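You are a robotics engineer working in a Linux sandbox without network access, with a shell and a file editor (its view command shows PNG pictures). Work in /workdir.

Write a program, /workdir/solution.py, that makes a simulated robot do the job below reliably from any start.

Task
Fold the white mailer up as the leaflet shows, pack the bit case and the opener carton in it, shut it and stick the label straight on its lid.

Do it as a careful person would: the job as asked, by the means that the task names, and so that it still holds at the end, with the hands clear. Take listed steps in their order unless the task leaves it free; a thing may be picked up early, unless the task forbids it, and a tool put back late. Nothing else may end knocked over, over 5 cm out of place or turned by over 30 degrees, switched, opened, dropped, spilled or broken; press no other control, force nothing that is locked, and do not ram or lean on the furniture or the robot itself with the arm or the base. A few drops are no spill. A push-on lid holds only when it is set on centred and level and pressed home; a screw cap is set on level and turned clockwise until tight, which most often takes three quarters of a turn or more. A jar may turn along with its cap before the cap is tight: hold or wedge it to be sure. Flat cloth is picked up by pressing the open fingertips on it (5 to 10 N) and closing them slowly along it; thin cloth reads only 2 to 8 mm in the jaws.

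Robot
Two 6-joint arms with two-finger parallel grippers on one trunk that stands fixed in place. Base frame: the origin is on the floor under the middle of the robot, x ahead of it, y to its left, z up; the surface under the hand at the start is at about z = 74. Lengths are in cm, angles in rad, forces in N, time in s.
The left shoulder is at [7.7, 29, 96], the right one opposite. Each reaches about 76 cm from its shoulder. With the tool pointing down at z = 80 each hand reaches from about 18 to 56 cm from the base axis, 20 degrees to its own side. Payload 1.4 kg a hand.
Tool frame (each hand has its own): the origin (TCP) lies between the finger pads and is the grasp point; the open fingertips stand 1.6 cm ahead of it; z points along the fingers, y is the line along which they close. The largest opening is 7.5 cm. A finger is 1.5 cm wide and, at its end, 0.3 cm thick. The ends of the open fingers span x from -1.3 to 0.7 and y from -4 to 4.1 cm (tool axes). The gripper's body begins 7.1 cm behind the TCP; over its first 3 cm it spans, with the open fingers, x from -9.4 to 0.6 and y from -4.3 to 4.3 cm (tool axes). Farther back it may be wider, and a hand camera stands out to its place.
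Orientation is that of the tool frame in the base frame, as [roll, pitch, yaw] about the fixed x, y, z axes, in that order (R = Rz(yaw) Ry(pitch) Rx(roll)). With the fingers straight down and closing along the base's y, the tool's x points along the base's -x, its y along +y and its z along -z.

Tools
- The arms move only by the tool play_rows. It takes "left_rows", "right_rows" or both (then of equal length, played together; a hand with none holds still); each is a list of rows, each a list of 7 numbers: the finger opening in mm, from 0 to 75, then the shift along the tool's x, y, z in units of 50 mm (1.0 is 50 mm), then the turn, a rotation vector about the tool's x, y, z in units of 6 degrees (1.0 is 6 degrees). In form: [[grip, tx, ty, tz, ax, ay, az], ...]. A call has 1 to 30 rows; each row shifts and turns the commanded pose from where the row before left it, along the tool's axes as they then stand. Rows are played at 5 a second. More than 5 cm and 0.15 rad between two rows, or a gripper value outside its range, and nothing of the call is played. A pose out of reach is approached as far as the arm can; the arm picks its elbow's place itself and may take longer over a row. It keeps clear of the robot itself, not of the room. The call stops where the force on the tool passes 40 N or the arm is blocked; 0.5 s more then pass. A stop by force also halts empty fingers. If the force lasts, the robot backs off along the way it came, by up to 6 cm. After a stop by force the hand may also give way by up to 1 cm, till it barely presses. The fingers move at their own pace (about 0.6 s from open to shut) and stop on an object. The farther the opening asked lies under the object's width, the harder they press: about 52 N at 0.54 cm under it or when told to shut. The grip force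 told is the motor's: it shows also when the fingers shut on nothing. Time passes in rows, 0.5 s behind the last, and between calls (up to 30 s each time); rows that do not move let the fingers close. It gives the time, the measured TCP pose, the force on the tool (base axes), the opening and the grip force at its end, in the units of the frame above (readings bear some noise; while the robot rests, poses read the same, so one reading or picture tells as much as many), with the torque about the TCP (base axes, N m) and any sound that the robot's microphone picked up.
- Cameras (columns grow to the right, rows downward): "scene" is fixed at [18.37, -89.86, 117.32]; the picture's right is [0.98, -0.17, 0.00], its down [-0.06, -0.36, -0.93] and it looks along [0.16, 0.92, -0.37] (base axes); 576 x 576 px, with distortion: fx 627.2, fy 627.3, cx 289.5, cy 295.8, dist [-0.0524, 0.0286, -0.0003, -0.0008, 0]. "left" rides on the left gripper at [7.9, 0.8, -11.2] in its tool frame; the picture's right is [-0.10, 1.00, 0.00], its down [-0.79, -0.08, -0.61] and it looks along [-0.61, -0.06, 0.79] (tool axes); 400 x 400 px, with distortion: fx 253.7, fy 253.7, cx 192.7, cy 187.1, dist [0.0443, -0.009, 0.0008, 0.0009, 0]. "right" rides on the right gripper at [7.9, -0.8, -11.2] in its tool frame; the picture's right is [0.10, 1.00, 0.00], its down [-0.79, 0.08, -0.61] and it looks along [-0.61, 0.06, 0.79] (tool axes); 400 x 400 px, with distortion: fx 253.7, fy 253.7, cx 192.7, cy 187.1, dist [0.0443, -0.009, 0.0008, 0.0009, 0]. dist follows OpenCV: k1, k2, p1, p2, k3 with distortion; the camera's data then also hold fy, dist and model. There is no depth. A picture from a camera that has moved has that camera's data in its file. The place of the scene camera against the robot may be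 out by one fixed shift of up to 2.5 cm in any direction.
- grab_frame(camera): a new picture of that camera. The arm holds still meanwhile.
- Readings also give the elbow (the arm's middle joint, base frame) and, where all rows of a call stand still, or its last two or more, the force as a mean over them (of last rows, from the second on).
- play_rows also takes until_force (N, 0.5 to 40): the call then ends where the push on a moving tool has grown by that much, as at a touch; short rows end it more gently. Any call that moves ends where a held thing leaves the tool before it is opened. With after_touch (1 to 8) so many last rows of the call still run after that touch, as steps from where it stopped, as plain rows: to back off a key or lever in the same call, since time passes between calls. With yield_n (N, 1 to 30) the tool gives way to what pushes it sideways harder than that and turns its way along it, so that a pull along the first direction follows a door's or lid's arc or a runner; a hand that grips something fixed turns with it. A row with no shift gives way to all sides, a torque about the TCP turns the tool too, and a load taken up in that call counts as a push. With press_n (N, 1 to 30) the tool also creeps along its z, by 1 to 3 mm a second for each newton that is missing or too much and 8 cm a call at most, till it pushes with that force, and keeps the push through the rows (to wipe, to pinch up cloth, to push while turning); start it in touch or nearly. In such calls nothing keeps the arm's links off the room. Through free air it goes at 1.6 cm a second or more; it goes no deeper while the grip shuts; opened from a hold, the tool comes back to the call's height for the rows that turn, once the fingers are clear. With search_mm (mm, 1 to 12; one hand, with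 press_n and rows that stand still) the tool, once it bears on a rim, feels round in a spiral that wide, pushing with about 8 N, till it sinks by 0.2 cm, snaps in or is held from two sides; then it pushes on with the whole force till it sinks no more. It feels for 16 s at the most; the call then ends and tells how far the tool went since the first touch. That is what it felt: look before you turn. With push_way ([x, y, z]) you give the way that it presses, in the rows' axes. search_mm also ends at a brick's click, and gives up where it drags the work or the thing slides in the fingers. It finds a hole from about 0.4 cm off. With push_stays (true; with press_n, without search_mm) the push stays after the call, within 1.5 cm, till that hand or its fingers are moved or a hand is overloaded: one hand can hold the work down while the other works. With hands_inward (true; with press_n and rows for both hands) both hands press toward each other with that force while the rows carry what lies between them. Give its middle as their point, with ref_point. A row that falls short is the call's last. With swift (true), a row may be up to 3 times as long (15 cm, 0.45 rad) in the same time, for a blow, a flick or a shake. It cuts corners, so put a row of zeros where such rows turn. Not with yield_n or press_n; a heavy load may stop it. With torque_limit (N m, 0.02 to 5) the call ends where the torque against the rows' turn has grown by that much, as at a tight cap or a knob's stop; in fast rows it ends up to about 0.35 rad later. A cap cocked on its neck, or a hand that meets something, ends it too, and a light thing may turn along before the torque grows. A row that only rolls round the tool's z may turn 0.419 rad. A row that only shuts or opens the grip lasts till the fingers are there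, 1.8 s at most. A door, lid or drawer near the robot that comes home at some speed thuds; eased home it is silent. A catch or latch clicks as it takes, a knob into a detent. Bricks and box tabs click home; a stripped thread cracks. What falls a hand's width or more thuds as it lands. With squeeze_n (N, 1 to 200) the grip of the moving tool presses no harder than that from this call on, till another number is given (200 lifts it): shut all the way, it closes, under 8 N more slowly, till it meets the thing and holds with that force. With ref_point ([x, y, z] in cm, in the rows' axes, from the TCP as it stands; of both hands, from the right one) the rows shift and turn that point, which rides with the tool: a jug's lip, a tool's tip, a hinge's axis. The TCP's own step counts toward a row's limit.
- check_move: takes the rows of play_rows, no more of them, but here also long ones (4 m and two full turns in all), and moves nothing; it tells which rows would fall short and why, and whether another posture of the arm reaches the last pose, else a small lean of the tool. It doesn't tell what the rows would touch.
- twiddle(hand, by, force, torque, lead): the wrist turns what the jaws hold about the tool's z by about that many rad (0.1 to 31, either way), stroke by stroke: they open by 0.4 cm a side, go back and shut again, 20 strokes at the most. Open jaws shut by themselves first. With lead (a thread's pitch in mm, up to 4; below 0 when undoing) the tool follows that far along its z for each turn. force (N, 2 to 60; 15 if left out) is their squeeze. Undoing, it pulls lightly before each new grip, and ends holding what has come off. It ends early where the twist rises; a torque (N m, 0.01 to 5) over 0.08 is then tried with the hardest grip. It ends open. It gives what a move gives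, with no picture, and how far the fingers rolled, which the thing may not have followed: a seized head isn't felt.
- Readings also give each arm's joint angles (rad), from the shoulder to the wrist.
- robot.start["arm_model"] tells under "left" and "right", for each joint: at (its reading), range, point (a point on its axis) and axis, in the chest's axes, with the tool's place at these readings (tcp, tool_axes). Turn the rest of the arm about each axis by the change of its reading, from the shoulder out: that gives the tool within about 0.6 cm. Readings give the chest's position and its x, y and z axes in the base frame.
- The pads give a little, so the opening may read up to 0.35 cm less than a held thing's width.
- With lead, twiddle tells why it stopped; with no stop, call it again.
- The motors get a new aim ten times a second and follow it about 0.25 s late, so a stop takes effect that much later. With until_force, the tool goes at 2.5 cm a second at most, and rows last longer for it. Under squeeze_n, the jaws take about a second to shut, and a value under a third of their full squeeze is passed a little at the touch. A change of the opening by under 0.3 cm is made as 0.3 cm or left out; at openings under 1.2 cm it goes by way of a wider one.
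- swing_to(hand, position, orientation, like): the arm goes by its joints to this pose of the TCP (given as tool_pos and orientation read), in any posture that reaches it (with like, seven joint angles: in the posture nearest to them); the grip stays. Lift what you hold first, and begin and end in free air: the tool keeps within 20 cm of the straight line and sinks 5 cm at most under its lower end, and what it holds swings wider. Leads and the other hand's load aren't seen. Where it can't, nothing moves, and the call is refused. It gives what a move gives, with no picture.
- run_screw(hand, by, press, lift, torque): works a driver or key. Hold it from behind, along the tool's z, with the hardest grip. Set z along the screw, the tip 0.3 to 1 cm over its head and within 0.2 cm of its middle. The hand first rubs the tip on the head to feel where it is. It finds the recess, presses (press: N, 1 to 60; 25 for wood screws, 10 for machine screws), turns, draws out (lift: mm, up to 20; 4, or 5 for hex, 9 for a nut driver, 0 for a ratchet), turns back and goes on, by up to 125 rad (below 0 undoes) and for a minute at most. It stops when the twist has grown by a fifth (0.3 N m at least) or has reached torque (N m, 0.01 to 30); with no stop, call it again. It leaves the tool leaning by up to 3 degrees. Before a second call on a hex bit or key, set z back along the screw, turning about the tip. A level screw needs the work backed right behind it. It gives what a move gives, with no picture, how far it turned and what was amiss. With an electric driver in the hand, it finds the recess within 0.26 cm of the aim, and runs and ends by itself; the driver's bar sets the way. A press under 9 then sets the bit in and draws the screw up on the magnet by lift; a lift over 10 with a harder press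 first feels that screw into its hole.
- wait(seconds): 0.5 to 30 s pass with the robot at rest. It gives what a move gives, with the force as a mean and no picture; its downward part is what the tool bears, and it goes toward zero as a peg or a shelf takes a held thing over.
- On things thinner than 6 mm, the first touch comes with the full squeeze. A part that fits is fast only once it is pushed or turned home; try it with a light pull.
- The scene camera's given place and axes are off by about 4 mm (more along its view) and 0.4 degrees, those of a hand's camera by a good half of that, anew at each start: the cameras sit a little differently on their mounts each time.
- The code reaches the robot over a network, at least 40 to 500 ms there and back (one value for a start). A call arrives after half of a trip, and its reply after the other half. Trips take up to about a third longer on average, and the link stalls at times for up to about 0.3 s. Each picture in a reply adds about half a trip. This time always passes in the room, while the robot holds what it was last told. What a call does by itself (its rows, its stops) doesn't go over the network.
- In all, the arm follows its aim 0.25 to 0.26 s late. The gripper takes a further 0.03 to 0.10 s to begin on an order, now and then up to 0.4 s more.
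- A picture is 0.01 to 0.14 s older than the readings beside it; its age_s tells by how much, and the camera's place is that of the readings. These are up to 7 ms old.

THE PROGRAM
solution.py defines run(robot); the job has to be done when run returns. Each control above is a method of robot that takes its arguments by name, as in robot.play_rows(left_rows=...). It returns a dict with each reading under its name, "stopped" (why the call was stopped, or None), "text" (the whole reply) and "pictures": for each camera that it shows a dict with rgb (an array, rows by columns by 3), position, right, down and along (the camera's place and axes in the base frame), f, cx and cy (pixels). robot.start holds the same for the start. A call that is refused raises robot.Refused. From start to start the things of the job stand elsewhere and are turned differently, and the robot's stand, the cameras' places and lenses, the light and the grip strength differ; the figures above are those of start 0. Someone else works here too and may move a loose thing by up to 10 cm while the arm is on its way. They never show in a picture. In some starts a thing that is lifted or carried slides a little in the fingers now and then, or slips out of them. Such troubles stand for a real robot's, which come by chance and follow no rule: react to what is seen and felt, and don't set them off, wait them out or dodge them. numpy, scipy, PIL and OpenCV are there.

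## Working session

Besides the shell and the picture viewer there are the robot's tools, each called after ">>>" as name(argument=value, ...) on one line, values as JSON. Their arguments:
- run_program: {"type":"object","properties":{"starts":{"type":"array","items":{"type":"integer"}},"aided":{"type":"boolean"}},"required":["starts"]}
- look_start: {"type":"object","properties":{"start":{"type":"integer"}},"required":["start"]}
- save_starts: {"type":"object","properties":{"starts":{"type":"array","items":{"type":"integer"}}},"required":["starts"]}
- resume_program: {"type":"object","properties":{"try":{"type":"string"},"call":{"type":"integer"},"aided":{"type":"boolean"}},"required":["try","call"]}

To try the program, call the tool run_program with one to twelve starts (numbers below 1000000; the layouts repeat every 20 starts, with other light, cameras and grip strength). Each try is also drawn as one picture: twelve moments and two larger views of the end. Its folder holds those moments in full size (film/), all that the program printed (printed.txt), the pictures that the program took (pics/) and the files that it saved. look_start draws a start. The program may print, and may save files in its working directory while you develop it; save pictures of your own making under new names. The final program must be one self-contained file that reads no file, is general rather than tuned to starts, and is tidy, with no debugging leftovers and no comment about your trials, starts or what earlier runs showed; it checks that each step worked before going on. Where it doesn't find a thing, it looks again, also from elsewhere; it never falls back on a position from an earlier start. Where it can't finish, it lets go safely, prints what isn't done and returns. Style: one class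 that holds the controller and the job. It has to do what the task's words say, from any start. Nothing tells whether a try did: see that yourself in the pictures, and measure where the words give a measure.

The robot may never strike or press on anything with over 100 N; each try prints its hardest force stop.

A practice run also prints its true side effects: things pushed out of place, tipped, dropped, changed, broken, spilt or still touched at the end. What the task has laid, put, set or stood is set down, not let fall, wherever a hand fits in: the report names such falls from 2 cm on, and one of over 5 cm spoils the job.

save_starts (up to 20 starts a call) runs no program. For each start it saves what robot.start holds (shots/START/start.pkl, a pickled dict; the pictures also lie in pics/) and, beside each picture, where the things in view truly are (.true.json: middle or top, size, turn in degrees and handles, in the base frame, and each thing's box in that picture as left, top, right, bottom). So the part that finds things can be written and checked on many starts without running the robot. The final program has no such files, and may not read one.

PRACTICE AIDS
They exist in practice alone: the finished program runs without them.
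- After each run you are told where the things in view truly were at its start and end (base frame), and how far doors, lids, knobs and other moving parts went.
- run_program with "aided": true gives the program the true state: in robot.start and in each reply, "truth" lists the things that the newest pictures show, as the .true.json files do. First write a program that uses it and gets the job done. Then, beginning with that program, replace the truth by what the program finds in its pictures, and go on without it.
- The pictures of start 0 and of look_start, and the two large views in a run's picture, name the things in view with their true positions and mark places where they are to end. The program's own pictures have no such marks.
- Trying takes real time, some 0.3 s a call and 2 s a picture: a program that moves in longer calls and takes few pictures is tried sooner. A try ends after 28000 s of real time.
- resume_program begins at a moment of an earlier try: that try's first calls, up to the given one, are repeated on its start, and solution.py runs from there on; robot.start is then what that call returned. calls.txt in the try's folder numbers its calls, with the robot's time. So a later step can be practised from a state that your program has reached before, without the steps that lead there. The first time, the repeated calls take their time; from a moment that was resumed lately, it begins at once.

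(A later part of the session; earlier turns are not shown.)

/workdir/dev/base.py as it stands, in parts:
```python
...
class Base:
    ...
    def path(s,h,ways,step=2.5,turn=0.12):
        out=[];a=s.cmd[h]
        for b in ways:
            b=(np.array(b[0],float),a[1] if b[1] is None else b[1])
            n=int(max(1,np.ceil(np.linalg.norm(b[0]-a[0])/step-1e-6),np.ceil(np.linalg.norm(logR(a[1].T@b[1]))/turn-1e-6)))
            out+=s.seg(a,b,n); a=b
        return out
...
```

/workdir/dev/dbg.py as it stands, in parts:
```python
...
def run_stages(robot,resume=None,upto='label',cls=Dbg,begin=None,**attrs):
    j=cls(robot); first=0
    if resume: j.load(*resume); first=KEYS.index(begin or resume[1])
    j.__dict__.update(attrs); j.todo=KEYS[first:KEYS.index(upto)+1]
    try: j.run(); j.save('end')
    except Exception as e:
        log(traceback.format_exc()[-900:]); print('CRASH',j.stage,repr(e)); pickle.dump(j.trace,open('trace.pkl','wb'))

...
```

```bash
cd /workdir && cat > solution.py <<'E'
import sys; sys.path.insert(0,'/workdir/dev')
from dbg import run_stages
def run(robot): run_stages(robot)
E
df -h /workdir | tail -1; du -sh runs
```

```text
/dev/vda        252G  5.1G   77G   7% /
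3.3G	runs
```

>>> run_program(starts=[20,21,22,23,24,25,26,27,28,29], aided=true)

```text
start 20: the program ran to its end; ended at 285 s after 251 calls; force stops 0; side effects: none; picture: runs/123_start20/film.png
truly, at the start (base frame, cm): white mailer middle [29.2, -3.4, 74.1], turned -81.0 degrees; bit case middle [27.1, 31.7, 74.9], turned 56.0 degrees; white mailer inside top [29.6, -3.3, 74.3], turned -81.0 degrees; opener carton middle [38.4, 27.7, 74.9], turned 87.0 degrees; label middle [36.3, -43.3, 81.5], turned -115.0 degrees; white mailer right wall top middle [31.6, -19.2, 74.1], turned to 0.0 degrees (shut 90.0, open 0.0); white mailer right back ear middle [39.2, -13.4, 74.1], turned to 0.0 degrees (shut 90.0, open 0.0); white mailer right outer wall middle [31.0, -15.8, 74.1], turned to -0.0 degrees (shut 90.0, open 0.0); white mailer right inner wall middle [32.1, -22.6, 74.1], turned to 0.0 degrees (shut 90.0, open 0.0); white mailer right lid wing middle [47.5, -11.3, 74.1], turned to 0.0 degrees (shut 90.0, open 0.0); white mailer right front ear middle [22.6, -15.9, 74.1], turned to -0.0 degrees (shut 90.0, open 0.0); white mailer left wall top middle [26.8, 12.4, 74.1], turned to 0.0 degrees (shut 90.0, open 0.0); white mailer left inner wall middle [26.3, 15.8, 74.1], turned to 0.0 degrees (shut 90.0, open 0.0); white mailer left outer wall middle [27.3, 9.0, 74.1], turned to -0.0 degrees (shut 90.0, open 0.0); white mailer left back ear middle [35.8, 9.1, 74.1], turned to 0.0 degrees (shut 90.0, open 0.0); white mailer back wall middle [37.6, -2.1, 74.1], turned to -0.0 degrees (shut 90.0, open 0.0)
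truly, at the end (base frame, cm): white mailer middle [29.2, -3.4, 74.1], turned -81.0 degrees; bit case middle [27.1, 31.7, 74.9], turned 56.0 degrees; white mailer inside top [29.6, -3.3, 74.3], turned -81.0 degrees; opener carton middle [38.4, 27.7, 74.9], turned 87.0 degrees; label middle [36.3, -43.3, 81.5], turned -115.0 degrees; white mailer right back ear middle [39.2, -13.4, 74.1], turned to 0.0 degrees (shut 90.0, open 0.0); white mailer right lid wing middle [47.5, -11.3, 74.1], turned to 0.0 degrees (shut 90.0, open 0.0); white mailer right inner wall middle [32.1, -22.6, 74.1], turned to 0.0 degrees (shut 90.0, open 0.0); white mailer right wall top middle [31.6, -19.2, 74.1], turned to 0.0 degrees (shut 90.0, open 0.0); white mailer right outer wall middle [31.0, -15.8, 74.1], turned to -0.0 degrees (shut 90.0, open 0.0); white mailer left lid wing middle [44.4, 9.5, 74.1], turned to 0.0 degrees (shut 90.0, open 0.0); white mailer left back ear middle [35.8, 9.1, 74.1], turned to 0.0 degrees (shut 90.0, open 0.0); white mailer left inner wall middle [26.3, 15.8, 74.1], turned to 0.0 degrees (shut 90.0, open 0.0); white mailer left wall top middle [26.8, 12.4, 74.1], turned to 0.0 degrees (shut 90.0, open 0.0); white mailer back wall middle [37.6, -2.1, 74.1], turned to -0.0 degrees (shut 90.0, open 0.0); white mailer lid middle [45.9, -0.9, 74.1], turned to -0.0 degrees (shut 90.0, open 0.0)
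truly, parts that move: white mailer right wall top turns from 90 (shut) to 0 (open) degrees: 0 at the start, 0 to 0 on the way, 0 at the end; white mailer right back ear turns from 90 (shut) to 0 (open) degrees: 0 at the start, 0 to 0 on the way, 0 at the end; white mailer right outer wall turns from 90 (shut) to 0 (open) degrees: -0 at the start, -0 to -0 on the way, -0 at the end; white mailer right inner wall turns from 90 (shut) to 0 (open) degrees: 0 at the start, 0 to 0 on the way, 0 at the end; white mailer right lid wing turns from 90 (shut) to 0 (open) degrees: 0 at the start, 0 to 0 on the way, 0 at the end; white mailer right front ear turns from 90 (shut) to 0 (open) degrees: -0 at the start, -0 to -0 on the way, -0 at the end; white mailer left wall top turns from 90 (shut) to 0 (open) degrees: 0 at the start, 0 to 0 on the way, 0 at the end; white mailer left inner wall turns from 90 (shut) to 0 (open) degrees: 0 at the start, 0 to 0 on the way, 0 at the end
Trying to make room: the opener carton was not found.
Trying to make room: the opener carton was not found.
Trying to make room: the opener carton was not found.
Trying to make room: the opener carton was not found.
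Trying to make room: the opener carton was not found.
Trying to make room: the opener carton was not found.
Not done: make room, square the mailer, fold the back wall, fold the front wall, fold the left side, fold the right side, crease the tuck flap, pack the bit case, pack the opener carton, fold the wings, shut the lid, peel the label, stick the label on.

start 21: the program ran to its end; ended at 884 s after 604 calls; force stops 0; side effects: none; picture: runs/123_start21/film.png
truly, at the start (base frame, cm): white mailer middle [26.0, -4.1, 74.1], turned -115.0 degrees; bit case middle [33.3, 34.1, 74.9], turned 139.0 degrees; white mailer inside top [26.4, -4.3, 74.3], turned -115.0 degrees; opener carton middle [43.6, 26.9, 74.9], turned 86.0 degrees; label middle [39.2, -40.0, 81.5], turned -74.0 degrees; white mailer left wall top middle [32.9, 10.3, 74.1], turned to 0.0 degrees (shut 90.0, open 0.0); white mailer left inner wall middle [34.4, 13.4, 74.1], turned to 0.0 degrees (shut 90.0, open 0.0); white mailer right lid wing middle [36.8, -20.9, 74.1], turned to 0.0 degrees (shut 90.0, open 0.0); white mailer left outer wall middle [31.4, 7.2, 74.1], turned to -0.0 degrees (shut 90.0, open 0.0); white mailer right back ear middle [28.7, -18.0, 74.1], turned to 0.0 degrees (shut 90.0, open 0.0); white mailer left front ear middle [23.3, 9.8, 74.1], turned to -0.0 degrees (shut 90.0, open 0.0); white mailer lid middle [41.3, -11.4, 74.1], turned to -0.0 degrees (shut 90.0, open 0.0); white mailer back wall middle [33.8, -7.8, 74.1], turned to -0.0 degrees (shut 90.0, open 0.0); white mailer tuck flap middle [48.6, -14.8, 74.1], turned to -0.0 degrees (shut 90.0, open 0.0); white mailer left back ear middle [38.5, 2.5, 74.1], turned to 0.0 degrees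 (shut 90.0, open 0.0); white mailer right outer wall middle [20.7, -15.4, 74.1], turned to -0.0 degrees (shut 90.0, open 0.0)
truly, at the end (base frame, cm): label middle [41.0, 8.2, 80.4], turned -83.0 degrees; white mailer right wall top middle [42.3, 1.0, 80.5], turned to 81.4 degrees (shut 90.0, open 0.0); white mailer left wall top middle [39.8, 18.9, 80.5], turned to 75.7 degrees (shut 90.0, open 0.0); white mailer right outer wall middle [42.3, 0.7, 77.3], turned to 89.6 degrees (shut 90.0, open 0.0); white mailer left outer wall middle [39.8, 19.2, 77.3], turned to 89.7 degrees (shut 90.0, open 0.0); white mailer right front ear middle [39.2, 0.6, 77.2], turned to 89.5 degrees (shut 90.0, open 0.0); white mailer right inner wall middle [42.2, 1.4, 77.5], turned to 97.9 degrees (shut 90.0, open 0.0); white mailer left front ear middle [36.7, 18.5, 77.2], turned to 89.5 degrees (shut 90.0, open 0.0); white mailer left inner wall middle [39.9, 18.5, 77.5], turned to 103.4 degrees (shut 90.0, open 0.0); white mailer right lid wing middle [42.2, 2.2, 77.9], turned to 98.3 degrees (shut 90.0, open 0.0); white mailer left lid wing middle [40.1, 17.8, 77.9], turned to 98.2 degrees (shut 90.0, open 0.0); white mailer lid middle [41.1, 10.0, 80.2], turned to 91.3 degrees (shut 90.0, open 0.0); white mailer tuck flap middle [36.0, 9.3, 77.2], turned to 88.2 degrees (shut 90.0, open 0.0); white mailer front wall middle [35.6, 9.2, 77.3], turned to 88.0 degrees (shut 90.0, open 0.0); white mailer back wall middle [46.3, 10.7, 77.3], turned to 91.2 degrees (shut 90.0, open 0.0); white mailer leaflet middle [70.5, -6.5, 87.3], turned -82.0 degrees
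truly, parts that move: white mailer left wall top turns from 90 (shut) to 0 (open) degrees: 0 at the start, 0 to 80.2 on the way, 75.7 at the end; white mailer left inner wall turns from 90 (shut) to 0 (open) degrees: 0 at the start, 0 to 120.1 on the way, 103.4 at the end; white mailer right lid wing turns from 90 (shut) to 0 (open) degrees: 0 at the start, 0 to 165.4 on the way, 98.3 at the end; white mailer left outer wall turns from 90 (shut) to 0 (open) degrees: -0 at the start, -0 to 90.4 on the way, 89.7 at the end; white mailer right back ear turns from 90 (shut) to 0 (open) degrees: 0 at the start, -75.5 to 150.1 on the way, 89.5 at the end; white mailer left front ear turns from 90 (shut) to 0 (open) degrees: -0 at the start, -71 to 140 on the way, 89.5 at the end; white mailer lid turns from 90 (shut) to 0 (open) degrees: -0 at the start, -54.3 to 91.3 on the way, 91.3 at the end; white mailer back wall turns from 90 (shut) to 0 (open) degrees: -0 at the start, -0 to 161.9 on the way, 91.2 at the end
Trying to make room: the bit case has moved.
Trying to fold the wings: the opener carton has slid under a wing.

start 22: the program ran to its end; ended at 714 s after 474 calls; force stops 0; side effects: none; picture: runs/123_start22/film.png
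truly, at the start (base frame, cm): white mailer middle [30.3, -7.4, 74.1], turned -85.0 degrees; bit case middle [33.4, 30.1, 74.9], turned -5.0 degrees; white mailer inside top [30.7, -7.3, 74.3], turned -85.0 degrees; opener carton middle [50.4, 23.3, 74.9], turned 141.0 degrees; label middle [44.4, -43.2, 81.5], turned -68.0 degrees; white mailer left wall top middle [29.0, 8.5, 74.1], turned to 0.0 degrees (shut 90.0, open 0.0); white mailer right outer wall middle [31.4, -19.8, 74.1], turned to -0.0 degrees (shut 90.0, open 0.0); white mailer left inner wall middle [28.7, 12.0, 74.1], turned to 0.0 degrees (shut 90.0, open 0.0); white mailer left outer wall middle [29.3, 5.1, 74.1], turned to -0.0 degrees (shut 90.0, open 0.0); white mailer right wall top middle [31.7, -23.3, 74.1], turned to 0.0 degrees (shut 90.0, open 0.0); white mailer right back ear middle [39.7, -18.0, 74.1], turned to 0.0 degrees (shut 90.0, open 0.0); white mailer left back ear middle [37.8, 4.7, 74.1], turned to 0.0 degrees (shut 90.0, open 0.0); white mailer right inner wall middle [32.0, -26.7, 74.1], turned to 0.0 degrees (shut 90.0, open 0.0); white mailer right front ear middle [22.9, -19.4, 74.1], turned to -0.0 degrees (shut 90.0, open 0.0); white mailer left front ear middle [21.0, 3.2, 74.1], turned to -0.0 degrees (shut 90.0, open 0.0); white mailer back wall middle [38.9, -6.7, 74.1], turned to -0.0 degrees (shut 90.0, open 0.0)
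truly, at the end (base frame, cm): label middle [39.2, 7.0, 80.4], turned -85.0 degrees; white mailer left wall top middle [38.3, 17.9, 80.5], turned to 78.5 degrees (shut 90.0, open 0.0); white mailer right wall top middle [40.2, 0.0, 80.5], turned to 79.6 degrees (shut 90.0, open 0.0); white mailer left outer wall middle [38.3, 18.3, 77.3], turned to 89.7 degrees (shut 90.0, open 0.0); white mailer right outer wall middle [40.2, -0.3, 77.3], turned to 89.6 degrees (shut 90.0, open 0.0); white mailer left inner wall middle [38.3, 17.6, 77.5], turned to 100.7 degrees (shut 90.0, open 0.0); white mailer left lid wing middle [38.6, 17.0, 77.9], turned to 94.8 degrees (shut 90.0, open 0.0); white mailer right inner wall middle [40.2, 0.4, 77.5], turned to 99.7 degrees (shut 90.0, open 0.0); white mailer right lid wing middle [40.2, 1.1, 77.9], turned to 96.9 degrees (shut 90.0, open 0.0); white mailer lid middle [39.3, 9.0, 80.2], turned to 91.7 degrees (shut 90.0, open 0.0); white mailer front wall middle [33.9, 8.4, 77.3], turned to 89.6 degrees (shut 90.0, open 0.0); white mailer tuck flap middle [34.2, 8.4, 77.2], turned to 87.9 degrees (shut 90.0, open 0.0); white mailer back wall middle [44.6, 9.5, 77.3], turned to 90.9 degrees (shut 90.0, open 0.0); label feeder middle [48.4, -41.6, 77.7], turned -68.0 degrees; white mailer leaflet middle [75.7, -9.0, 87.3], turned -102.0 degrees
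truly, parts that move: white mailer left wall top turns from 90 (shut) to 0 (open) degrees: 0 at the start, 0 to 81.5 on the way, 78.5 at the end; white mailer right outer wall turns from 90 (shut) to 0 (open) degrees: -0 at the start, -0 to 90.4 on the way, 89.6 at the end; white mailer left inner wall turns from 90 (shut) to 0 (open) degrees: 0 at the start, 0 to 118.9 on the way, 100.7 at the end; white mailer left outer wall turns from 90 (shut) to 0 (open) degrees: -0 at the start, -0 to 90.4 on the way, 89.7 at the end; white mailer right wall top turns from 90 (shut) to 0 (open) degrees: 0 at the start, 0 to 89.3 on the way, 79.6 at the end; white mailer right back ear turns from 90 (shut) to 0 (open) degrees: 0 at the start, -77.7 to 149.7 on the way, 89.5 at the end; white mailer left back ear turns from 90 (shut) to 0 (open) degrees: 0 at the start, -77.7 to 148.6 on the way, 89.5 at the end; white mailer right inner wall turns from 90 (shut) to 0 (open) degrees: 0 at the start, 0 to 117.5 on the way, 99.7 at the end
Trying to make room: the bit case has moved.

start 23: the program ran to its end; ended at 680 s after 451 calls; force stops 0; side effects: none; picture: runs/123_start23/film.png
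truly, at the start (base frame, cm): white mailer middle [36.9, -8.0, 74.1], turned -98.0 degrees; bit case middle [37.9, 34.3, 74.9], turned -5.0 degrees; white mailer inside top [37.3, -8.0, 74.3], turned -98.0 degrees; opener carton middle [52.6, 39.4, 74.9], turned 30.0 degrees; label middle [50.0, -32.7, 81.5], turned -69.0 degrees; white mailer front wall middle [28.5, -6.9, 74.1], turned to 0.0 degrees (shut 90.0, open 0.0); white mailer right front ear middle [27.1, -18.2, 74.1], turned to -0.0 degrees (shut 90.0, open 0.0); white mailer left front ear middle [30.1, 4.4, 74.1], turned to -0.0 degrees (shut 90.0, open 0.0); white mailer right outer wall middle [35.3, -20.4, 74.1], turned to -0.0 degrees (shut 90.0, open 0.0); white mailer left outer wall middle [38.5, 4.4, 74.1], turned to -0.0 degrees (shut 90.0, open 0.0); white mailer right wall top middle [34.8, -23.8, 74.1], turned to 0.0 degrees (shut 90.0, open 0.0); white mailer back wall middle [45.4, -9.1, 74.1], turned to -0.0 degrees (shut 90.0, open 0.0); white mailer left wall top middle [39.0, 7.9, 74.1], turned to 0.0 degrees (shut 90.0, open 0.0); white mailer right inner wall middle [34.4, -27.2, 74.1], turned to 0.0 degrees (shut 90.0, open 0.0); white mailer right back ear middle [43.8, -20.4, 74.1], turned to 0.0 degrees (shut 90.0, open 0.0); white mailer left back ear middle [46.7, 2.2, 74.1], turned to 0.0 degrees (shut 90.0, open 0.0)
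truly, at the end (base frame, cm): label middle [41.5, 7.8, 80.4], turned -76.0 degrees; white mailer right wall top middle [43.3, 0.6, 80.5], turned to 79.9 degrees (shut 90.0, open 0.0); white mailer left wall top middle [39.0, 18.1, 80.5], turned to 77.6 degrees (shut 90.0, open 0.0); white mailer left outer wall middle [38.9, 18.4, 77.3], turned to 89.7 degrees (shut 90.0, open 0.0); white mailer right outer wall middle [43.4, 0.3, 77.3], turned to 89.6 degrees (shut 90.0, open 0.0); white mailer left inner wall middle [39.1, 17.7, 77.5], turned to 101.6 degrees (shut 90.0, open 0.0); white mailer right inner wall middle [43.2, 1.0, 77.5], turned to 99.3 degrees (shut 90.0, open 0.0); white mailer left lid wing middle [39.6, 17.1, 77.9], turned to 95.9 degrees (shut 90.0, open 0.0); white mailer lid middle [41.4, 9.4, 80.2], turned to 93.4 degrees (shut 90.0, open 0.0); label feeder middle [54.0, -31.1, 77.7], turned -69.0 degrees; white mailer tuck flap middle [36.3, 8.1, 77.2], turned to 86.0 degrees (shut 90.0, open 0.0); white mailer front wall middle [35.8, 8.0, 77.3], turned to 88.4 degrees (shut 90.0, open 0.0); white mailer back wall middle [46.4, 10.7, 77.3], turned to 89.2 degrees (shut 90.0, open 0.0); white mailer leaflet middle [82.4, -10.5, 87.3], turned -96.0 degrees
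truly, parts that move: white mailer front wall turns from 90 (shut) to 0 (open) degrees: 0 at the start, -4.3 to 158.6 on the way, 88.4 at the end; white mailer right front ear turns from 90 (shut) to 0 (open) degrees: -0 at the start, -70.2 to 141.6 on the way, 89.5 at the end; white mailer left front ear turns from 90 (shut) to 0 (open) degrees: -0 at the start, -70.2 to 142.1 on the way, 89.5 at the end; white mailer right outer wall turns from 90 (shut) to 0 (open) degrees: -0 at the start, -0 to 90.4 on the way, 89.6 at the end; white mailer left outer wall turns from 90 (shut) to 0 (open) degrees: -0 at the start, -0 to 90.4 on the way, 89.7 at the end; white mailer right wall top turns from 90 (shut) to 0 (open) degrees: 0 at the start, 0 to 88.4 on the way, 79.9 at the end; white mailer back wall turns from 90 (shut) to 0 (open) degrees: -0 at the start, -0 to 161.5 on the way, 89.2 at the end; white mailer left wall top turns from 90 (shut) to 0 (open) degrees: 0 at the start, 0 to 80.4 on the way, 77.6 at the end

start 24: the program ran to its end; ended at 911 s after 512 calls; force stops 0; side effects: none; picture: runs/123_start24/film.png
truly, at the start (base frame, cm): white mailer middle [34.7, 0.9, 74.1], turned -105.0 degrees; bit case middle [33.6, 46.7, 74.9], turned 90.0 degrees; white mailer inside top [35.1, 0.8, 74.3], turned -105.0 degrees; opener carton middle [45.9, 47.5, 74.9], turned 102.0 degrees; label middle [46.3, -30.7, 81.5], turned -61.0 degrees; white mailer right front ear middle [23.6, -7.9, 74.1], turned to -0.0 degrees (shut 90.0, open 0.0); white mailer front wall middle [26.5, 3.1, 74.1], turned to 0.0 degrees (shut 90.0, open 0.0); white mailer right outer wall middle [31.5, -11.1, 74.1], turned to -0.0 degrees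 (shut 90.0, open 0.0); white mailer right wall top middle [30.6, -14.5, 74.1], turned to 0.0 degrees (shut 90.0, open 0.0); white mailer right inner wall middle [29.7, -17.8, 74.1], turned to 0.0 degrees (shut 90.0, open 0.0); white mailer right back ear middle [39.9, -12.2, 74.1], turned to 0.0 degrees (shut 90.0, open 0.0); white mailer back wall middle [43.0, -1.3, 74.1], turned to -0.0 degrees (shut 90.0, open 0.0); white mailer left front ear middle [29.5, 14.1, 74.1], turned to -0.0 degrees (shut 90.0, open 0.0); white mailer left inner wall middle [39.8, 19.7, 74.1], turned to 0.0 degrees (shut 90.0, open 0.0); white mailer left wall top middle [38.9, 16.4, 74.1], turned to 0.0 degrees (shut 90.0, open 0.0); white mailer left outer wall middle [38.0, 13.0, 74.1], turned to -0.0 degrees (shut 90.0, open 0.0)
truly, at the end (base frame, cm): white mailer middle [39.0, 9.0, 74.1], turned -84.0 degrees; label middle [39.0, 7.0, 80.4], turned -85.0 degrees; white mailer right wall top middle [40.0, 0.0, 80.5], turned to 80.6 degrees (shut 90.0, open 0.0); white mailer left wall top middle [38.1, 17.9, 80.5], turned to 77.4 degrees (shut 90.0, open 0.0); white mailer right outer wall middle [40.1, -0.3, 77.3], turned to 89.6 degrees (shut 90.0, open 0.0); white mailer left outer wall middle [38.0, 18.2, 77.3], turned to 89.7 degrees (shut 90.0, open 0.0); white mailer right inner wall middle [40.0, 0.4, 77.5], turned to 98.7 degrees (shut 90.0, open 0.0); white mailer right lid wing middle [40.0, 1.2, 77.9], turned to 98.7 degrees (shut 90.0, open 0.0); white mailer left inner wall middle [38.1, 17.5, 77.5], turned to 101.8 degrees (shut 90.0, open 0.0); label feeder middle [50.0, -28.6, 77.7], turned -61.0 degrees; white mailer lid middle [39.1, 9.0, 80.2], turned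 to 91.3 degrees (shut 90.0, open 0.0); white mailer front wall middle [33.6, 8.4, 77.3], turned to 89.1 degrees (shut 90.0, open 0.0); white mailer tuck flap middle [33.9, 8.4, 77.2], turned to 88.3 degrees (shut 90.0, open 0.0); white mailer back wall middle [44.4, 9.5, 77.3], turned to 91.2 degrees (shut 90.0, open 0.0); white mailer leaflet middle [74.2, 19.3, 87.3], turned -86.0 degrees
truly, parts that move: white mailer right front ear turns from 90 (shut) to 0 (open) degrees: -0 at the start, -69.8 to 147 on the way, 89.5 at the end; white mailer front wall turns from 90 (shut) to 0 (open) degrees: 0 at the start, 0 to 158.5 on the way, 89.1 at the end; white mailer right outer wall turns from 90 (shut) to 0 (open) degrees: -0 at the start, -0 to 90.4 on the way, 89.6 at the end; white mailer right wall top turns from 90 (shut) to 0 (open) degrees: 0 at the start, 0 to 89.6 on the way, 80.6 at the end; white mailer right inner wall turns from 90 (shut) to 0 (open) degrees: 0 at the start, 0 to 116.4 on the way, 98.7 at the end; white mailer right back ear turns from 90 (shut) to 0 (open) degrees: 0 at the start, -75.3 to 152.1 on the way, 89.5 at the end; white mailer back wall turns from 90 (shut) to 0 (open) degrees: -0 at the start, -0 to 161.8 on the way, 91.2 at the end; white mailer left front ear turns from 90 (shut) to 0 (open) degrees: -0 at the start, -69.8 to 141.9 on the way, 89.5 at the end
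Trying to crease the tuck flap: the right hand missed the tuck flap.

start 25: the program ran to its end; ended at 750 s after 501 calls; force stops 0; side effects: none; picture: runs/123_start25/film.png
truly, at the start (base frame, cm): white mailer middle [28.5, -4.8, 74.1], turned -89.0 degrees; bit case middle [30.5, 33.0, 74.9], turned 9.0 degrees; white mailer inside top [28.9, -4.8, 74.3], turned -89.0 degrees; opener carton middle [42.2, 26.2, 74.9], turned 65.0 degrees; label middle [39.0, -30.0, 81.5], turned -103.0 degrees; white mailer left inner wall middle [28.2, 14.6, 74.1], turned to 0.0 degrees (shut 90.0, open 0.0); white mailer left wall top middle [28.3, 11.2, 74.1], turned to 0.0 degrees (shut 90.0, open 0.0); white mailer left outer wall middle [28.3, 7.7, 74.1], turned to -0.0 degrees (shut 90.0, open 0.0); white mailer right outer wall middle [28.7, -17.3, 74.1], turned to -0.0 degrees (shut 90.0, open 0.0); white mailer right back ear middle [37.1, -16.0, 74.1], turned to 0.0 degrees (shut 90.0, open 0.0); white mailer back wall middle [37.1, -4.6, 74.1], turned to -0.0 degrees (shut 90.0, open 0.0); white mailer left back ear middle [36.8, 6.7, 74.1], turned to 0.0 degrees (shut 90.0, open 0.0); white mailer right wall top middle [28.8, -20.8, 74.1], turned to 0.0 degrees (shut 90.0, open 0.0); white mailer right front ear middle [20.3, -16.3, 74.1], turned to -0.0 degrees (shut 90.0, open 0.0); white mailer front wall middle [20.0, -4.9, 74.1], turned to 0.0 degrees (shut 90.0, open 0.0); white mailer left front ear middle [19.9, 6.5, 74.1], turned to -0.0 degrees (shut 90.0, open 0.0)
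truly, at the end (base frame, cm): white mailer middle [39.2, 10.3, 74.1], turned -76.0 degrees; label middle [38.9, 8.3, 80.4], turned -75.0 degrees; white mailer left wall top middle [37.0, 19.0, 80.5], turned to 78.6 degrees (shut 90.0, open 0.0); white mailer right wall top middle [41.3, 1.5, 80.5], turned to 86.0 degrees (shut 90.0, open 0.0); white mailer left outer wall middle [37.0, 19.4, 77.3], turned to 89.7 degrees (shut 90.0, open 0.0); white mailer right outer wall middle [41.4, 1.2, 77.3], turned to 89.6 degrees (shut 90.0, open 0.0); white mailer left inner wall middle [37.1, 18.7, 77.5], turned to 100.7 degrees (shut 90.0, open 0.0); white mailer right inner wall middle [41.2, 1.9, 77.4], turned to 93.3 degrees (shut 90.0, open 0.0); white mailer left lid wing middle [37.5, 18.0, 77.9], turned to 97.1 degrees (shut 90.0, open 0.0); white mailer right lid wing middle [41.3, 2.5, 77.9], turned to 93.1 degrees (shut 90.0, open 0.0); label feeder middle [43.2, -30.9, 77.7], turned -103.0 degrees; white mailer lid middle [39.3, 10.3, 80.2], turned to 92.4 degrees (shut 90.0, open 0.0); white mailer tuck flap middle [34.2, 9.1, 77.2], turned to 87.1 degrees (shut 90.0, open 0.0); white mailer front wall middle [33.9, 9.0, 77.3], turned to 89.7 degrees (shut 90.0, open 0.0); white mailer back wall middle [44.4, 11.6, 77.3], turned to 90.1 degrees (shut 90.0, open 0.0); white mailer leaflet middle [70.2, -1.6, 87.3], turned -74.0 degrees
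truly, parts that move: white mailer left inner wall turns from 90 (shut) to 0 (open) degrees: 0 at the start, 0 to 117.4 on the way, 100.7 at the end; white mailer left wall top turns from 90 (shut) to 0 (open) degrees: 0 at the start, 0 to 84.6 on the way, 78.6 at the end; white mailer left outer wall turns from 90 (shut) to 0 (open) degrees: -0 at the start, -0 to 90.4 on the way, 89.7 at the end; white mailer right outer wall turns from 90 (shut) to 0 (open) degrees: -0 at the start, -0 to 90.4 on the way, 89.6 at the end; white mailer right back ear turns from 90 (shut) to 0 (open) degrees: 0 at the start, -75.2 to 149 on the way, 89.5 at the end; white mailer back wall turns from 90 (shut) to 0 (open) degrees: -0 at the start, -0 to 161.9 on the way, 90.1 at the end; white mailer left back ear turns from 90 (shut) to 0 (open) degrees: 0 at the start, -75.2 to 147 on the way, 89.5 at the end; white mailer right wall top turns from 90 (shut) to 0 (open) degrees: 0 at the start, 0 to 90.7 on the way, 86 at the end

start 26: the program ran to its end; ended at 224 s after 158 calls; force stops 0; side effects: none; picture: runs/123_start26/film.png
truly, at the start (base frame, cm): white mailer middle [41.3, 2.1, 74.1], turned -99.0 degrees; bit case middle [46.5, 39.4, 74.9], turned 10.0 degrees; white mailer inside top [41.7, 2.0, 74.3], turned -99.0 degrees; opener carton middle [61.0, 43.5, 74.9], turned -23.0 degrees; label middle [52.9, -28.0, 81.5], turned -86.0 degrees; white mailer right inner wall middle [38.4, -17.1, 74.1], turned to 0.0 degrees (shut 90.0, open 0.0); white mailer right wall top middle [38.9, -13.7, 74.1], turned to 0.0 degrees (shut 90.0, open 0.0); label feeder middle [57.2, -27.7, 77.7], turned -86.0 degrees; white mailer right outer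 wall middle [39.4, -10.3, 74.1], turned to -0.0 degrees (shut 90.0, open 0.0); white mailer right front ear middle [31.3, -7.9, 74.1], turned to -0.0 degrees (shut 90.0, open 0.0); white mailer left inner wall middle [44.2, 21.3, 74.1], turned to 0.0 degrees (shut 90.0, open 0.0); white mailer right back ear middle [47.9, -10.4, 74.1], turned to 0.0 degrees (shut 90.0, open 0.0); white mailer left front ear middle [34.7, 14.6, 74.1], turned to -0.0 degrees (shut 90.0, open 0.0); white mailer left wall top middle [43.7, 17.9, 74.1], turned to 0.0 degrees (shut 90.0, open 0.0)
truly, at the end (base frame, cm): white mailer middle [34.3, -9.6, 10.0], turned -69.0 degrees; bit case middle [46.5, 39.4, 74.9], turned 10.0 degrees; white mailer inside top [34.6, -9.5, 10.3], turned -69.0 degrees; opener carton middle [61.0, 43.5, 74.9], turned -23.0 degrees; label middle [52.9, -28.0, 81.5], turned -86.0 degrees; label feeder middle [57.2, -27.7, 77.7], turned -86.0 degrees
truly, parts that move: white mailer right inner wall turns from 90 (shut) to 0 (open) degrees: 0 at the start, 0 to 0.1 on the way, 0.1 at the end; white mailer right wall top turns from 90 (shut) to 0 (open) degrees: 0 at the start, 0 to 0.2 on the way, 0.2 at the end; white mailer right outer wall turns from 90 (shut) to 0 (open) degrees: -0 at the start, -0 to 0.6 on the way, 0.6 at the end; white mailer right front ear turns from 90 (shut) to 0 (open) degrees: -0 at the start, -0 to -0 on the way, 0 at the end; white mailer left inner wall turns from 90 (shut) to 0 (open) degrees: 0 at the start, 0 to 0 on the way, 0 at the end; white mailer right back ear turns from 90 (shut) to 0 (open) degrees: 0 at the start, 0 to 0.2 on the way, 0.2 at the end; white mailer left front ear turns from 90 (shut) to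 0 (open) degrees: -0 at the start, -0 to -0 on the way, 0 at the end; white mailer left wall top turns from 90 (shut) to 0 (open) degrees: 0 at the start, 0 to 0.1 on the way, 0.1 at the end
Trying to fold the back wall: the left hand missed the lid.
Trying to fold the back wall: the left hand missed the lid.
Trying to fold the back wall: the left hand missed the lid.
Trying to fold the back wall: the left hand missed the lid.
Trying to fold the back wall: the left hand missed the lid.
Trying to fold the back wall: the left hand missed the lid.
Not done: fold the back wall, fold the front wall, fold the left side, fold the right side, crease the tuck flap, pack the bit case, pack the opener carton, fold the wings, shut the lid, peel the label, stick the label on.

start 27: the program ran to its end; ended at 470 s after 333 calls; force stops 2, the hardest at 55 N; side effects: none; picture: runs/123_start27/film.png
truly, at the start (base frame, cm): white mailer middle [35.2, -14.4, 74.1], turned -94.0 degrees; bit case middle [37.1, 23.4, 74.9], turned -102.0 degrees; white mailer inside top [35.6, -14.4, 74.3], turned -94.0 degrees; opener carton middle [48.1, 13.2, 74.9], turned 125.0 degrees; label middle [46.0, -46.6, 81.5], turned -105.0 degrees; white mailer left inner wall middle [36.5, 5.0, 74.1], turned to 0.0 degrees (shut 90.0, open 0.0); white mailer left wall top middle [36.3, 1.6, 74.1], turned to 0.0 degrees (shut 90.0, open 0.0); white mailer left outer wall middle [36.0, -1.9, 74.1], turned to -0.0 degrees (shut 90.0, open 0.0); white mailer left front ear middle [27.6, -2.5, 74.1], turned to -0.0 degrees (shut 90.0, open 0.0); white mailer left back ear middle [44.3, -3.6, 74.1], turned to 0.0 degrees (shut 90.0, open 0.0); white mailer front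 wall middle [26.7, -13.8, 74.1], turned to 0.0 degrees (shut 90.0, open 0.0); white mailer right front ear middle [26.1, -25.2, 74.1], turned to -0.0 degrees (shut 90.0, open 0.0); white mailer right outer wall middle [34.4, -26.8, 74.1], turned to -0.0 degrees (shut 90.0, open 0.0); white mailer right wall top middle [34.1, -30.3, 74.1], turned to 0.0 degrees (shut 90.0, open 0.0); white mailer back wall middle [43.7, -14.9, 74.1], turned to -0.0 degrees (shut 90.0, open 0.0); white mailer right back ear middle [42.8, -26.3, 74.1], turned to 0.0 degrees (shut 90.0, open 0.0)
truly, at the end (base frame, cm): white mailer middle [37.8, 10.4, 74.2], turned -98.0 degrees; bit case middle [35.0, 35.4, 74.9], turned 180.0 degrees; white mailer inside top [38.2, 10.3, 74.3], turned -98.0 degrees; opener carton middle [51.2, 35.4, 74.9], turned 179.0 degrees; label middle [46.0, -46.6, 81.5], turned -105.0 degrees; white mailer left front ear middle [35.8, 20.1, 77.3], turned to 81.5 degrees (shut 90.0, open 0.0); white mailer left inner wall middle [39.9, 26.1, 79.1], turned to 64.6 degrees (shut 90.0, open 0.0); white mailer left lid wing middle [47.3, 19.7, 85.2], turned to 11.7 degrees (shut 90.0, open 0.0); white mailer left back ear middle [42.2, 19.0, 77.3], turned to 85.3 degrees (shut 90.0, open 0.0); white mailer front wall middle [32.2, 11.1, 77.3], turned to 85.6 degrees (shut 90.0, open 0.0); white mailer right lid wing middle [45.0, -1.2, 85.0], turned to 0.0 degrees (shut 90.0, open 0.0); white mailer right inner wall middle [35.2, -8.9, 74.2], turned to 0.6 degrees (shut 90.0, open 0.0); white mailer left outer wall middle [39.4, 22.7, 74.9], turned to 14.5 degrees (shut 90.0, open 0.0); white mailer left wall top middle [39.8, 26.0, 75.9], turned to 13.8 degrees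 (shut 90.0, open 0.0); white mailer right wall top middle [35.7, -5.5, 74.2], turned to 0.8 degrees (shut 90.0, open 0.0); white mailer lid middle [46.4, 9.3, 84.9], turned to -27.0 degrees (shut 90.0, open 0.0)
truly, parts that move: white mailer left inner wall turns from 90 (shut) to 0 (open) degrees: 0 at the start, 0 to 118.7 on the way, 64.6 at the end; white mailer left wall top turns from 90 (shut) to 0 (open) degrees: 0 at the start, -0.6 to 71.6 on the way, 13.8 at the end; white mailer left outer wall turns from 90 (shut) to 0 (open) degrees: -0 at the start, -0 to 90.4 on the way, 14.5 at the end; white mailer left front ear turns from 90 (shut) to 0 (open) degrees: -0 at the start, -70.3 to 141.2 on the way, 81.5 at the end; white mailer left back ear turns from 90 (shut) to 0 (open) degrees: 0 at the start, -77.9 to 149.5 on the way, 85.3 at the end; white mailer front wall turns from 90 (shut) to 0 (open) degrees: 0 at the start, 0 to 158.6 on the way, 85.6 at the end; white mailer right front ear turns from 90 (shut) to 0 (open) degrees: -0 at the start, -70.3 to 1.4 on the way, -13.9 at the end; white mailer right outer wall turns from 90 (shut) to 0 (open) degrees: -0 at the start, -9.7 to 6.7 on the way, -0.8 at the end
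Trying to fold the left side: a move was stopped (stopped in row 1 (left hand): the force on the tool passed its limit at 43 N (the readings are from after the stop); the commanded pose is now the measured one).
Trying to fold the right side: a move was stopped (stopped in row 2 (left hand): the force on the tool passed its limit at 55 N (the readings are from after the stop); the commanded pose is now the measured one).
Trying to fold the right side: the side wall slipped from the fingers.
Trying to fold the right side: the left hand missed the side wall.
Trying to fold the right side: the left hand missed the side wall.
Trying to fold the right side: the left hand missed the side wall.
Trying to fold the right side: the left hand missed the side wall.
Not done: fold the right side, crease the tuck flap, pack the bit case, pack the opener carton, fold the wings, shut the lid, peel the label, stick the label on.

start 28: the program ran to its end; ended at 893 s after 486 calls; force stops 0; side effects: none; picture: runs/123_start28/film.png
truly, at the start (base frame, cm): white mailer middle [32.5, -19.2, 74.1], turned -97.0 degrees; bit case middle [27.9, 25.7, 74.9], turned 101.0 degrees; white mailer inside top [32.9, -19.3, 74.3], turned -97.0 degrees; opener carton middle [44.0, 16.5, 74.9], turned -174.0 degrees; label middle [36.6, -44.3, 81.5], turned -97.0 degrees; white mailer left inner wall middle [34.8, 0.0, 74.1], turned to 0.0 degrees (shut 90.0, open 0.0); white mailer left front ear middle [25.5, -6.9, 74.1], turned to -0.0 degrees (shut 90.0, open 0.0); white mailer left wall top middle [34.4, -3.4, 74.1], turned to 0.0 degrees (shut 90.0, open 0.0); white mailer left outer wall middle [34.0, -6.8, 74.1], turned to -0.0 degrees (shut 90.0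, open 0.0); white mailer right outer wall middle [31.0, -31.6, 74.1], turned to -0.0 degrees (shut 90.0, open 0.0); white mailer right front ear middle [22.8, -29.5, 74.1], turned to -0.0 degrees (shut 90.0, open 0.0); white mailer right wall top middle [30.6, -35.1, 74.1], turned to 0.0 degrees (shut 90.0, open 0.0); white mailer front wall middle [24.1, -18.2, 74.1], turned to 0.0 degrees (shut 90.0, open 0.0); white mailer right back ear middle [39.5, -31.5, 74.1], turned to 0.0 degrees (shut 90.0, open 0.0); white mailer back wall middle [41.0, -20.2, 74.1], turned to -0.0 degrees (shut 90.0, open 0.0); white mailer right inner wall middle [30.2, -38.5, 74.1], turned to 0.0 degrees (shut 90.0, open 0.0)
truly, at the end (base frame, cm): label middle [40.6, 8.5, 80.4], turned -74.0 degrees; white mailer right wall top middle [43.1, 1.8, 80.5], turned to 79.8 degrees (shut 90.0, open 0.0); white mailer left wall top middle [38.3, 19.2, 80.5], turned to 79.0 degrees (shut 90.0, open 0.0); white mailer right outer wall middle [43.2, 1.5, 77.3], turned to 89.6 degrees (shut 90.0, open 0.0); white mailer left outer wall middle [38.3, 19.5, 77.3], turned to 89.7 degrees (shut 90.0, open 0.0); white mailer right inner wall middle [43.0, 2.1, 77.5], turned to 99.5 degrees (shut 90.0, open 0.0); white mailer right lid wing middle [43.0, 2.7, 77.9], turned to 93.6 degrees (shut 90.0, open 0.0); white mailer left inner wall middle [38.4, 18.8, 77.5], turned to 100.2 degrees (shut 90.0, open 0.0); white mailer left lid wing middle [38.7, 18.1, 77.9], turned to 97.9 degrees (shut 90.0, open 0.0); white mailer lid middle [40.7, 10.5, 80.2], turned to 91.3 degrees (shut 90.0, open 0.0); white mailer tuck flap middle [35.8, 9.1, 77.2], turned to 88.3 degrees (shut 90.0, open 0.0);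 white mailer front wall middle [35.4, 9.0, 77.3], turned to 88.5 degrees (shut 90.0, open 0.0); white mailer back wall middle [45.9, 11.9, 77.3], turned to 91.2 degrees (shut 90.0, open 0.0); white mailer leaflet middle [71.3, -17.9, 87.3], turned -82.0 degrees; label feeder middle [40.9, -44.8, 77.7], turned -97.0 degrees
truly, parts that move: white mailer left inner wall turns from 90 (shut) to 0 (open) degrees: 0 at the start, 0 to 116.8 on the way, 100.2 at the end; white mailer left front ear turns from 90 (shut) to 0 (open) degrees: -0 at the start, -65 to 137.7 on the way, 89.5 at the end; white mailer left wall top turns from 90 (shut) to 0 (open) degrees: 0 at the start, -0.2 to 80.8 on the way, 79 at the end; white mailer left outer wall turns from 90 (shut) to 0 (open) degrees: -0 at the start, -0 to 90.4 on the way, 89.7 at the end; white mailer right outer wall turns from 90 (shut) to 0 (open) degrees: -0 at the start, -0 to 90.4 on the way, 89.6 at the end; white mailer right front ear turns from 90 (shut) to 0 (open) degrees: -0 at the start, -65 to 140.3 on the way, 89.5 at the end; white mailer right wall top turns from 90 (shut) to 0 (open) degrees: 0 at the start, 0 to 89.6 on the way, 79.8 at the end; white mailer front wall turns from 90 (shut) to 0 (open) degrees: 0 at the start, 0 to 157 on the way, 88.5 at the end

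start 29: the program ran to its end; ended at 940 s after 466 calls; force stops 0; side effects: none; picture: runs/123_start29/film.png
truly, at the start (base frame, cm): white mailer middle [33.1, -10.9, 74.1], turned -72.0 degrees; bit case middle [36.1, 20.3, 74.9], turned 162.0 degrees; white mailer inside top [33.5, -10.7, 74.3], turned -72.0 degrees; opener carton middle [46.6, 31.9, 74.9], turned 83.0 degrees; label middle [41.4, -47.6, 81.5], turned -55.0 degrees; white mailer left inner wall middle [27.1, 7.6, 74.1], turned to 0.0 degrees (shut 90.0, open 0.0); white mailer left wall top middle [28.1, 4.3, 74.1], turned to 0.0 degrees (shut 90.0, open 0.0); white mailer right front ear middle [28.7, -24.3, 74.1], turned to -0.0 degrees (shut 90.0, open 0.0); white mailer right outer wall middle [37.1, -22.7, 74.1], turned to -0.0 degrees (shut 90.0, open 0.0); white mailer left outer wall middle [29.2, 1.0, 74.1], turned to -0.0 degrees (shut 90.0, open 0.0); white mailer right wall top middle [38.2, -26.0, 74.1], turned to 0.0 degrees (shut 90.0, open 0.0); white mailer right inner wall middle [39.2, -29.3, 74.1], turned to 0.0 degrees (shut 90.0, open 0.0); white mailer left front ear middle [21.6, -2.7, 74.1], turned to -0.0 degrees (shut 90.0, open 0.0); white mailer left back ear middle [37.6, 2.6, 74.1], turned to 0.0 degrees (shut 90.0, open 0.0); white mailer front wall middle [25.1, -13.5, 74.1], turned to 0.0 degrees (shut 90.0, open 0.0); white mailer right back ear middle [44.7, -19.0, 74.1], turned to 0.0 degrees (shut 90.0, open 0.0)
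truly, at the end (base frame, cm): white mailer middle [40.9, 11.1, 74.1], turned -74.0 degrees; label middle [41.7, 9.5, 80.4], turned -74.0 degrees; white mailer left wall top middle [38.4, 19.8, 80.5], turned to 79.9 degrees (shut 90.0, open 0.0); white mailer right wall top middle [43.4, 2.5, 80.5], turned to 79.7 degrees (shut 90.0, open 0.0); white mailer left outer wall middle [38.3, 20.1, 77.3], turned to 89.6 degrees (shut 90.0, open 0.0); white mailer right outer wall middle [43.5, 2.1, 77.3], turned to 89.6 degrees (shut 90.0, open 0.0); white mailer left inner wall middle [38.5, 19.4, 77.5], turned to 99.3 degrees (shut 90.0, open 0.0); white mailer right front ear middle [40.4, 1.6, 77.2], turned to 89.5 degrees (shut 90.0, open 0.0); white mailer right inner wall middle [43.3, 2.8, 77.5], turned to 99.6 degrees (shut 90.0, open 0.0); white mailer right lid wing middle [43.2, 3.3, 77.9], turned to 89.7 degrees (shut 90.0, open 0.0); white mailer left lid wing middle [38.8, 18.7, 77.9], turned to 99.3 degrees (shut 90.0, open 0.0); white mailer lid middle [40.9, 11.1, 80.2], turned to 91.3 degrees (shut 90.0, open 0.0); white mailer tuck flap middle [35.9, 9.7, 77.2], turned to 88.3 degrees (shut 90.0, open 0.0); white mailer front wall middle [35.6, 9.6, 77.3], turned to 89.1 degrees (shut 90.0, open 0.0); white mailer back wall middle [46.0, 12.6, 77.3], turned to 91.2 degrees (shut 90.0, open 0.0); white mailer leaflet middle [75.7, -20.8, 87.3], turned -85.0 degrees
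truly, parts that move: white mailer left inner wall turns from 90 (shut) to 0 (open) degrees: 0 at the start, 0 to 117.8 on the way, 99.3 at the end; white mailer left wall top turns from 90 (shut) to 0 (open) degrees: 0 at the start, 0 to 84.1 on the way, 79.9 at the end; white mailer right front ear turns from 90 (shut) to 0 (open) degrees: -0 at the start, -70.2 to 146.4 on the way, 89.5 at the end; white mailer right outer wall turns from 90 (shut) to 0 (open) degrees: -0 at the start, -0 to 90.4 on the way, 89.6 at the end; white mailer left outer wall turns from 90 (shut) to 0 (open) degrees: -0 at the start, -0 to 90.4 on the way, 89.6 at the end; white mailer right wall top turns from 90 (shut) to 0 (open) degrees: 0 at the start, 0 to 90.8 on the way, 79.7 at the end; white mailer right inner wall turns from 90 (shut) to 0 (open) degrees: 0 at the start, 0 to 117.3 on the way, 99.6 at the end; white mailer left front ear turns from 90 (shut) to 0 (open) degrees: -0 at the start, -70.2 to 140.8 on the way, 89.5 at the end
```

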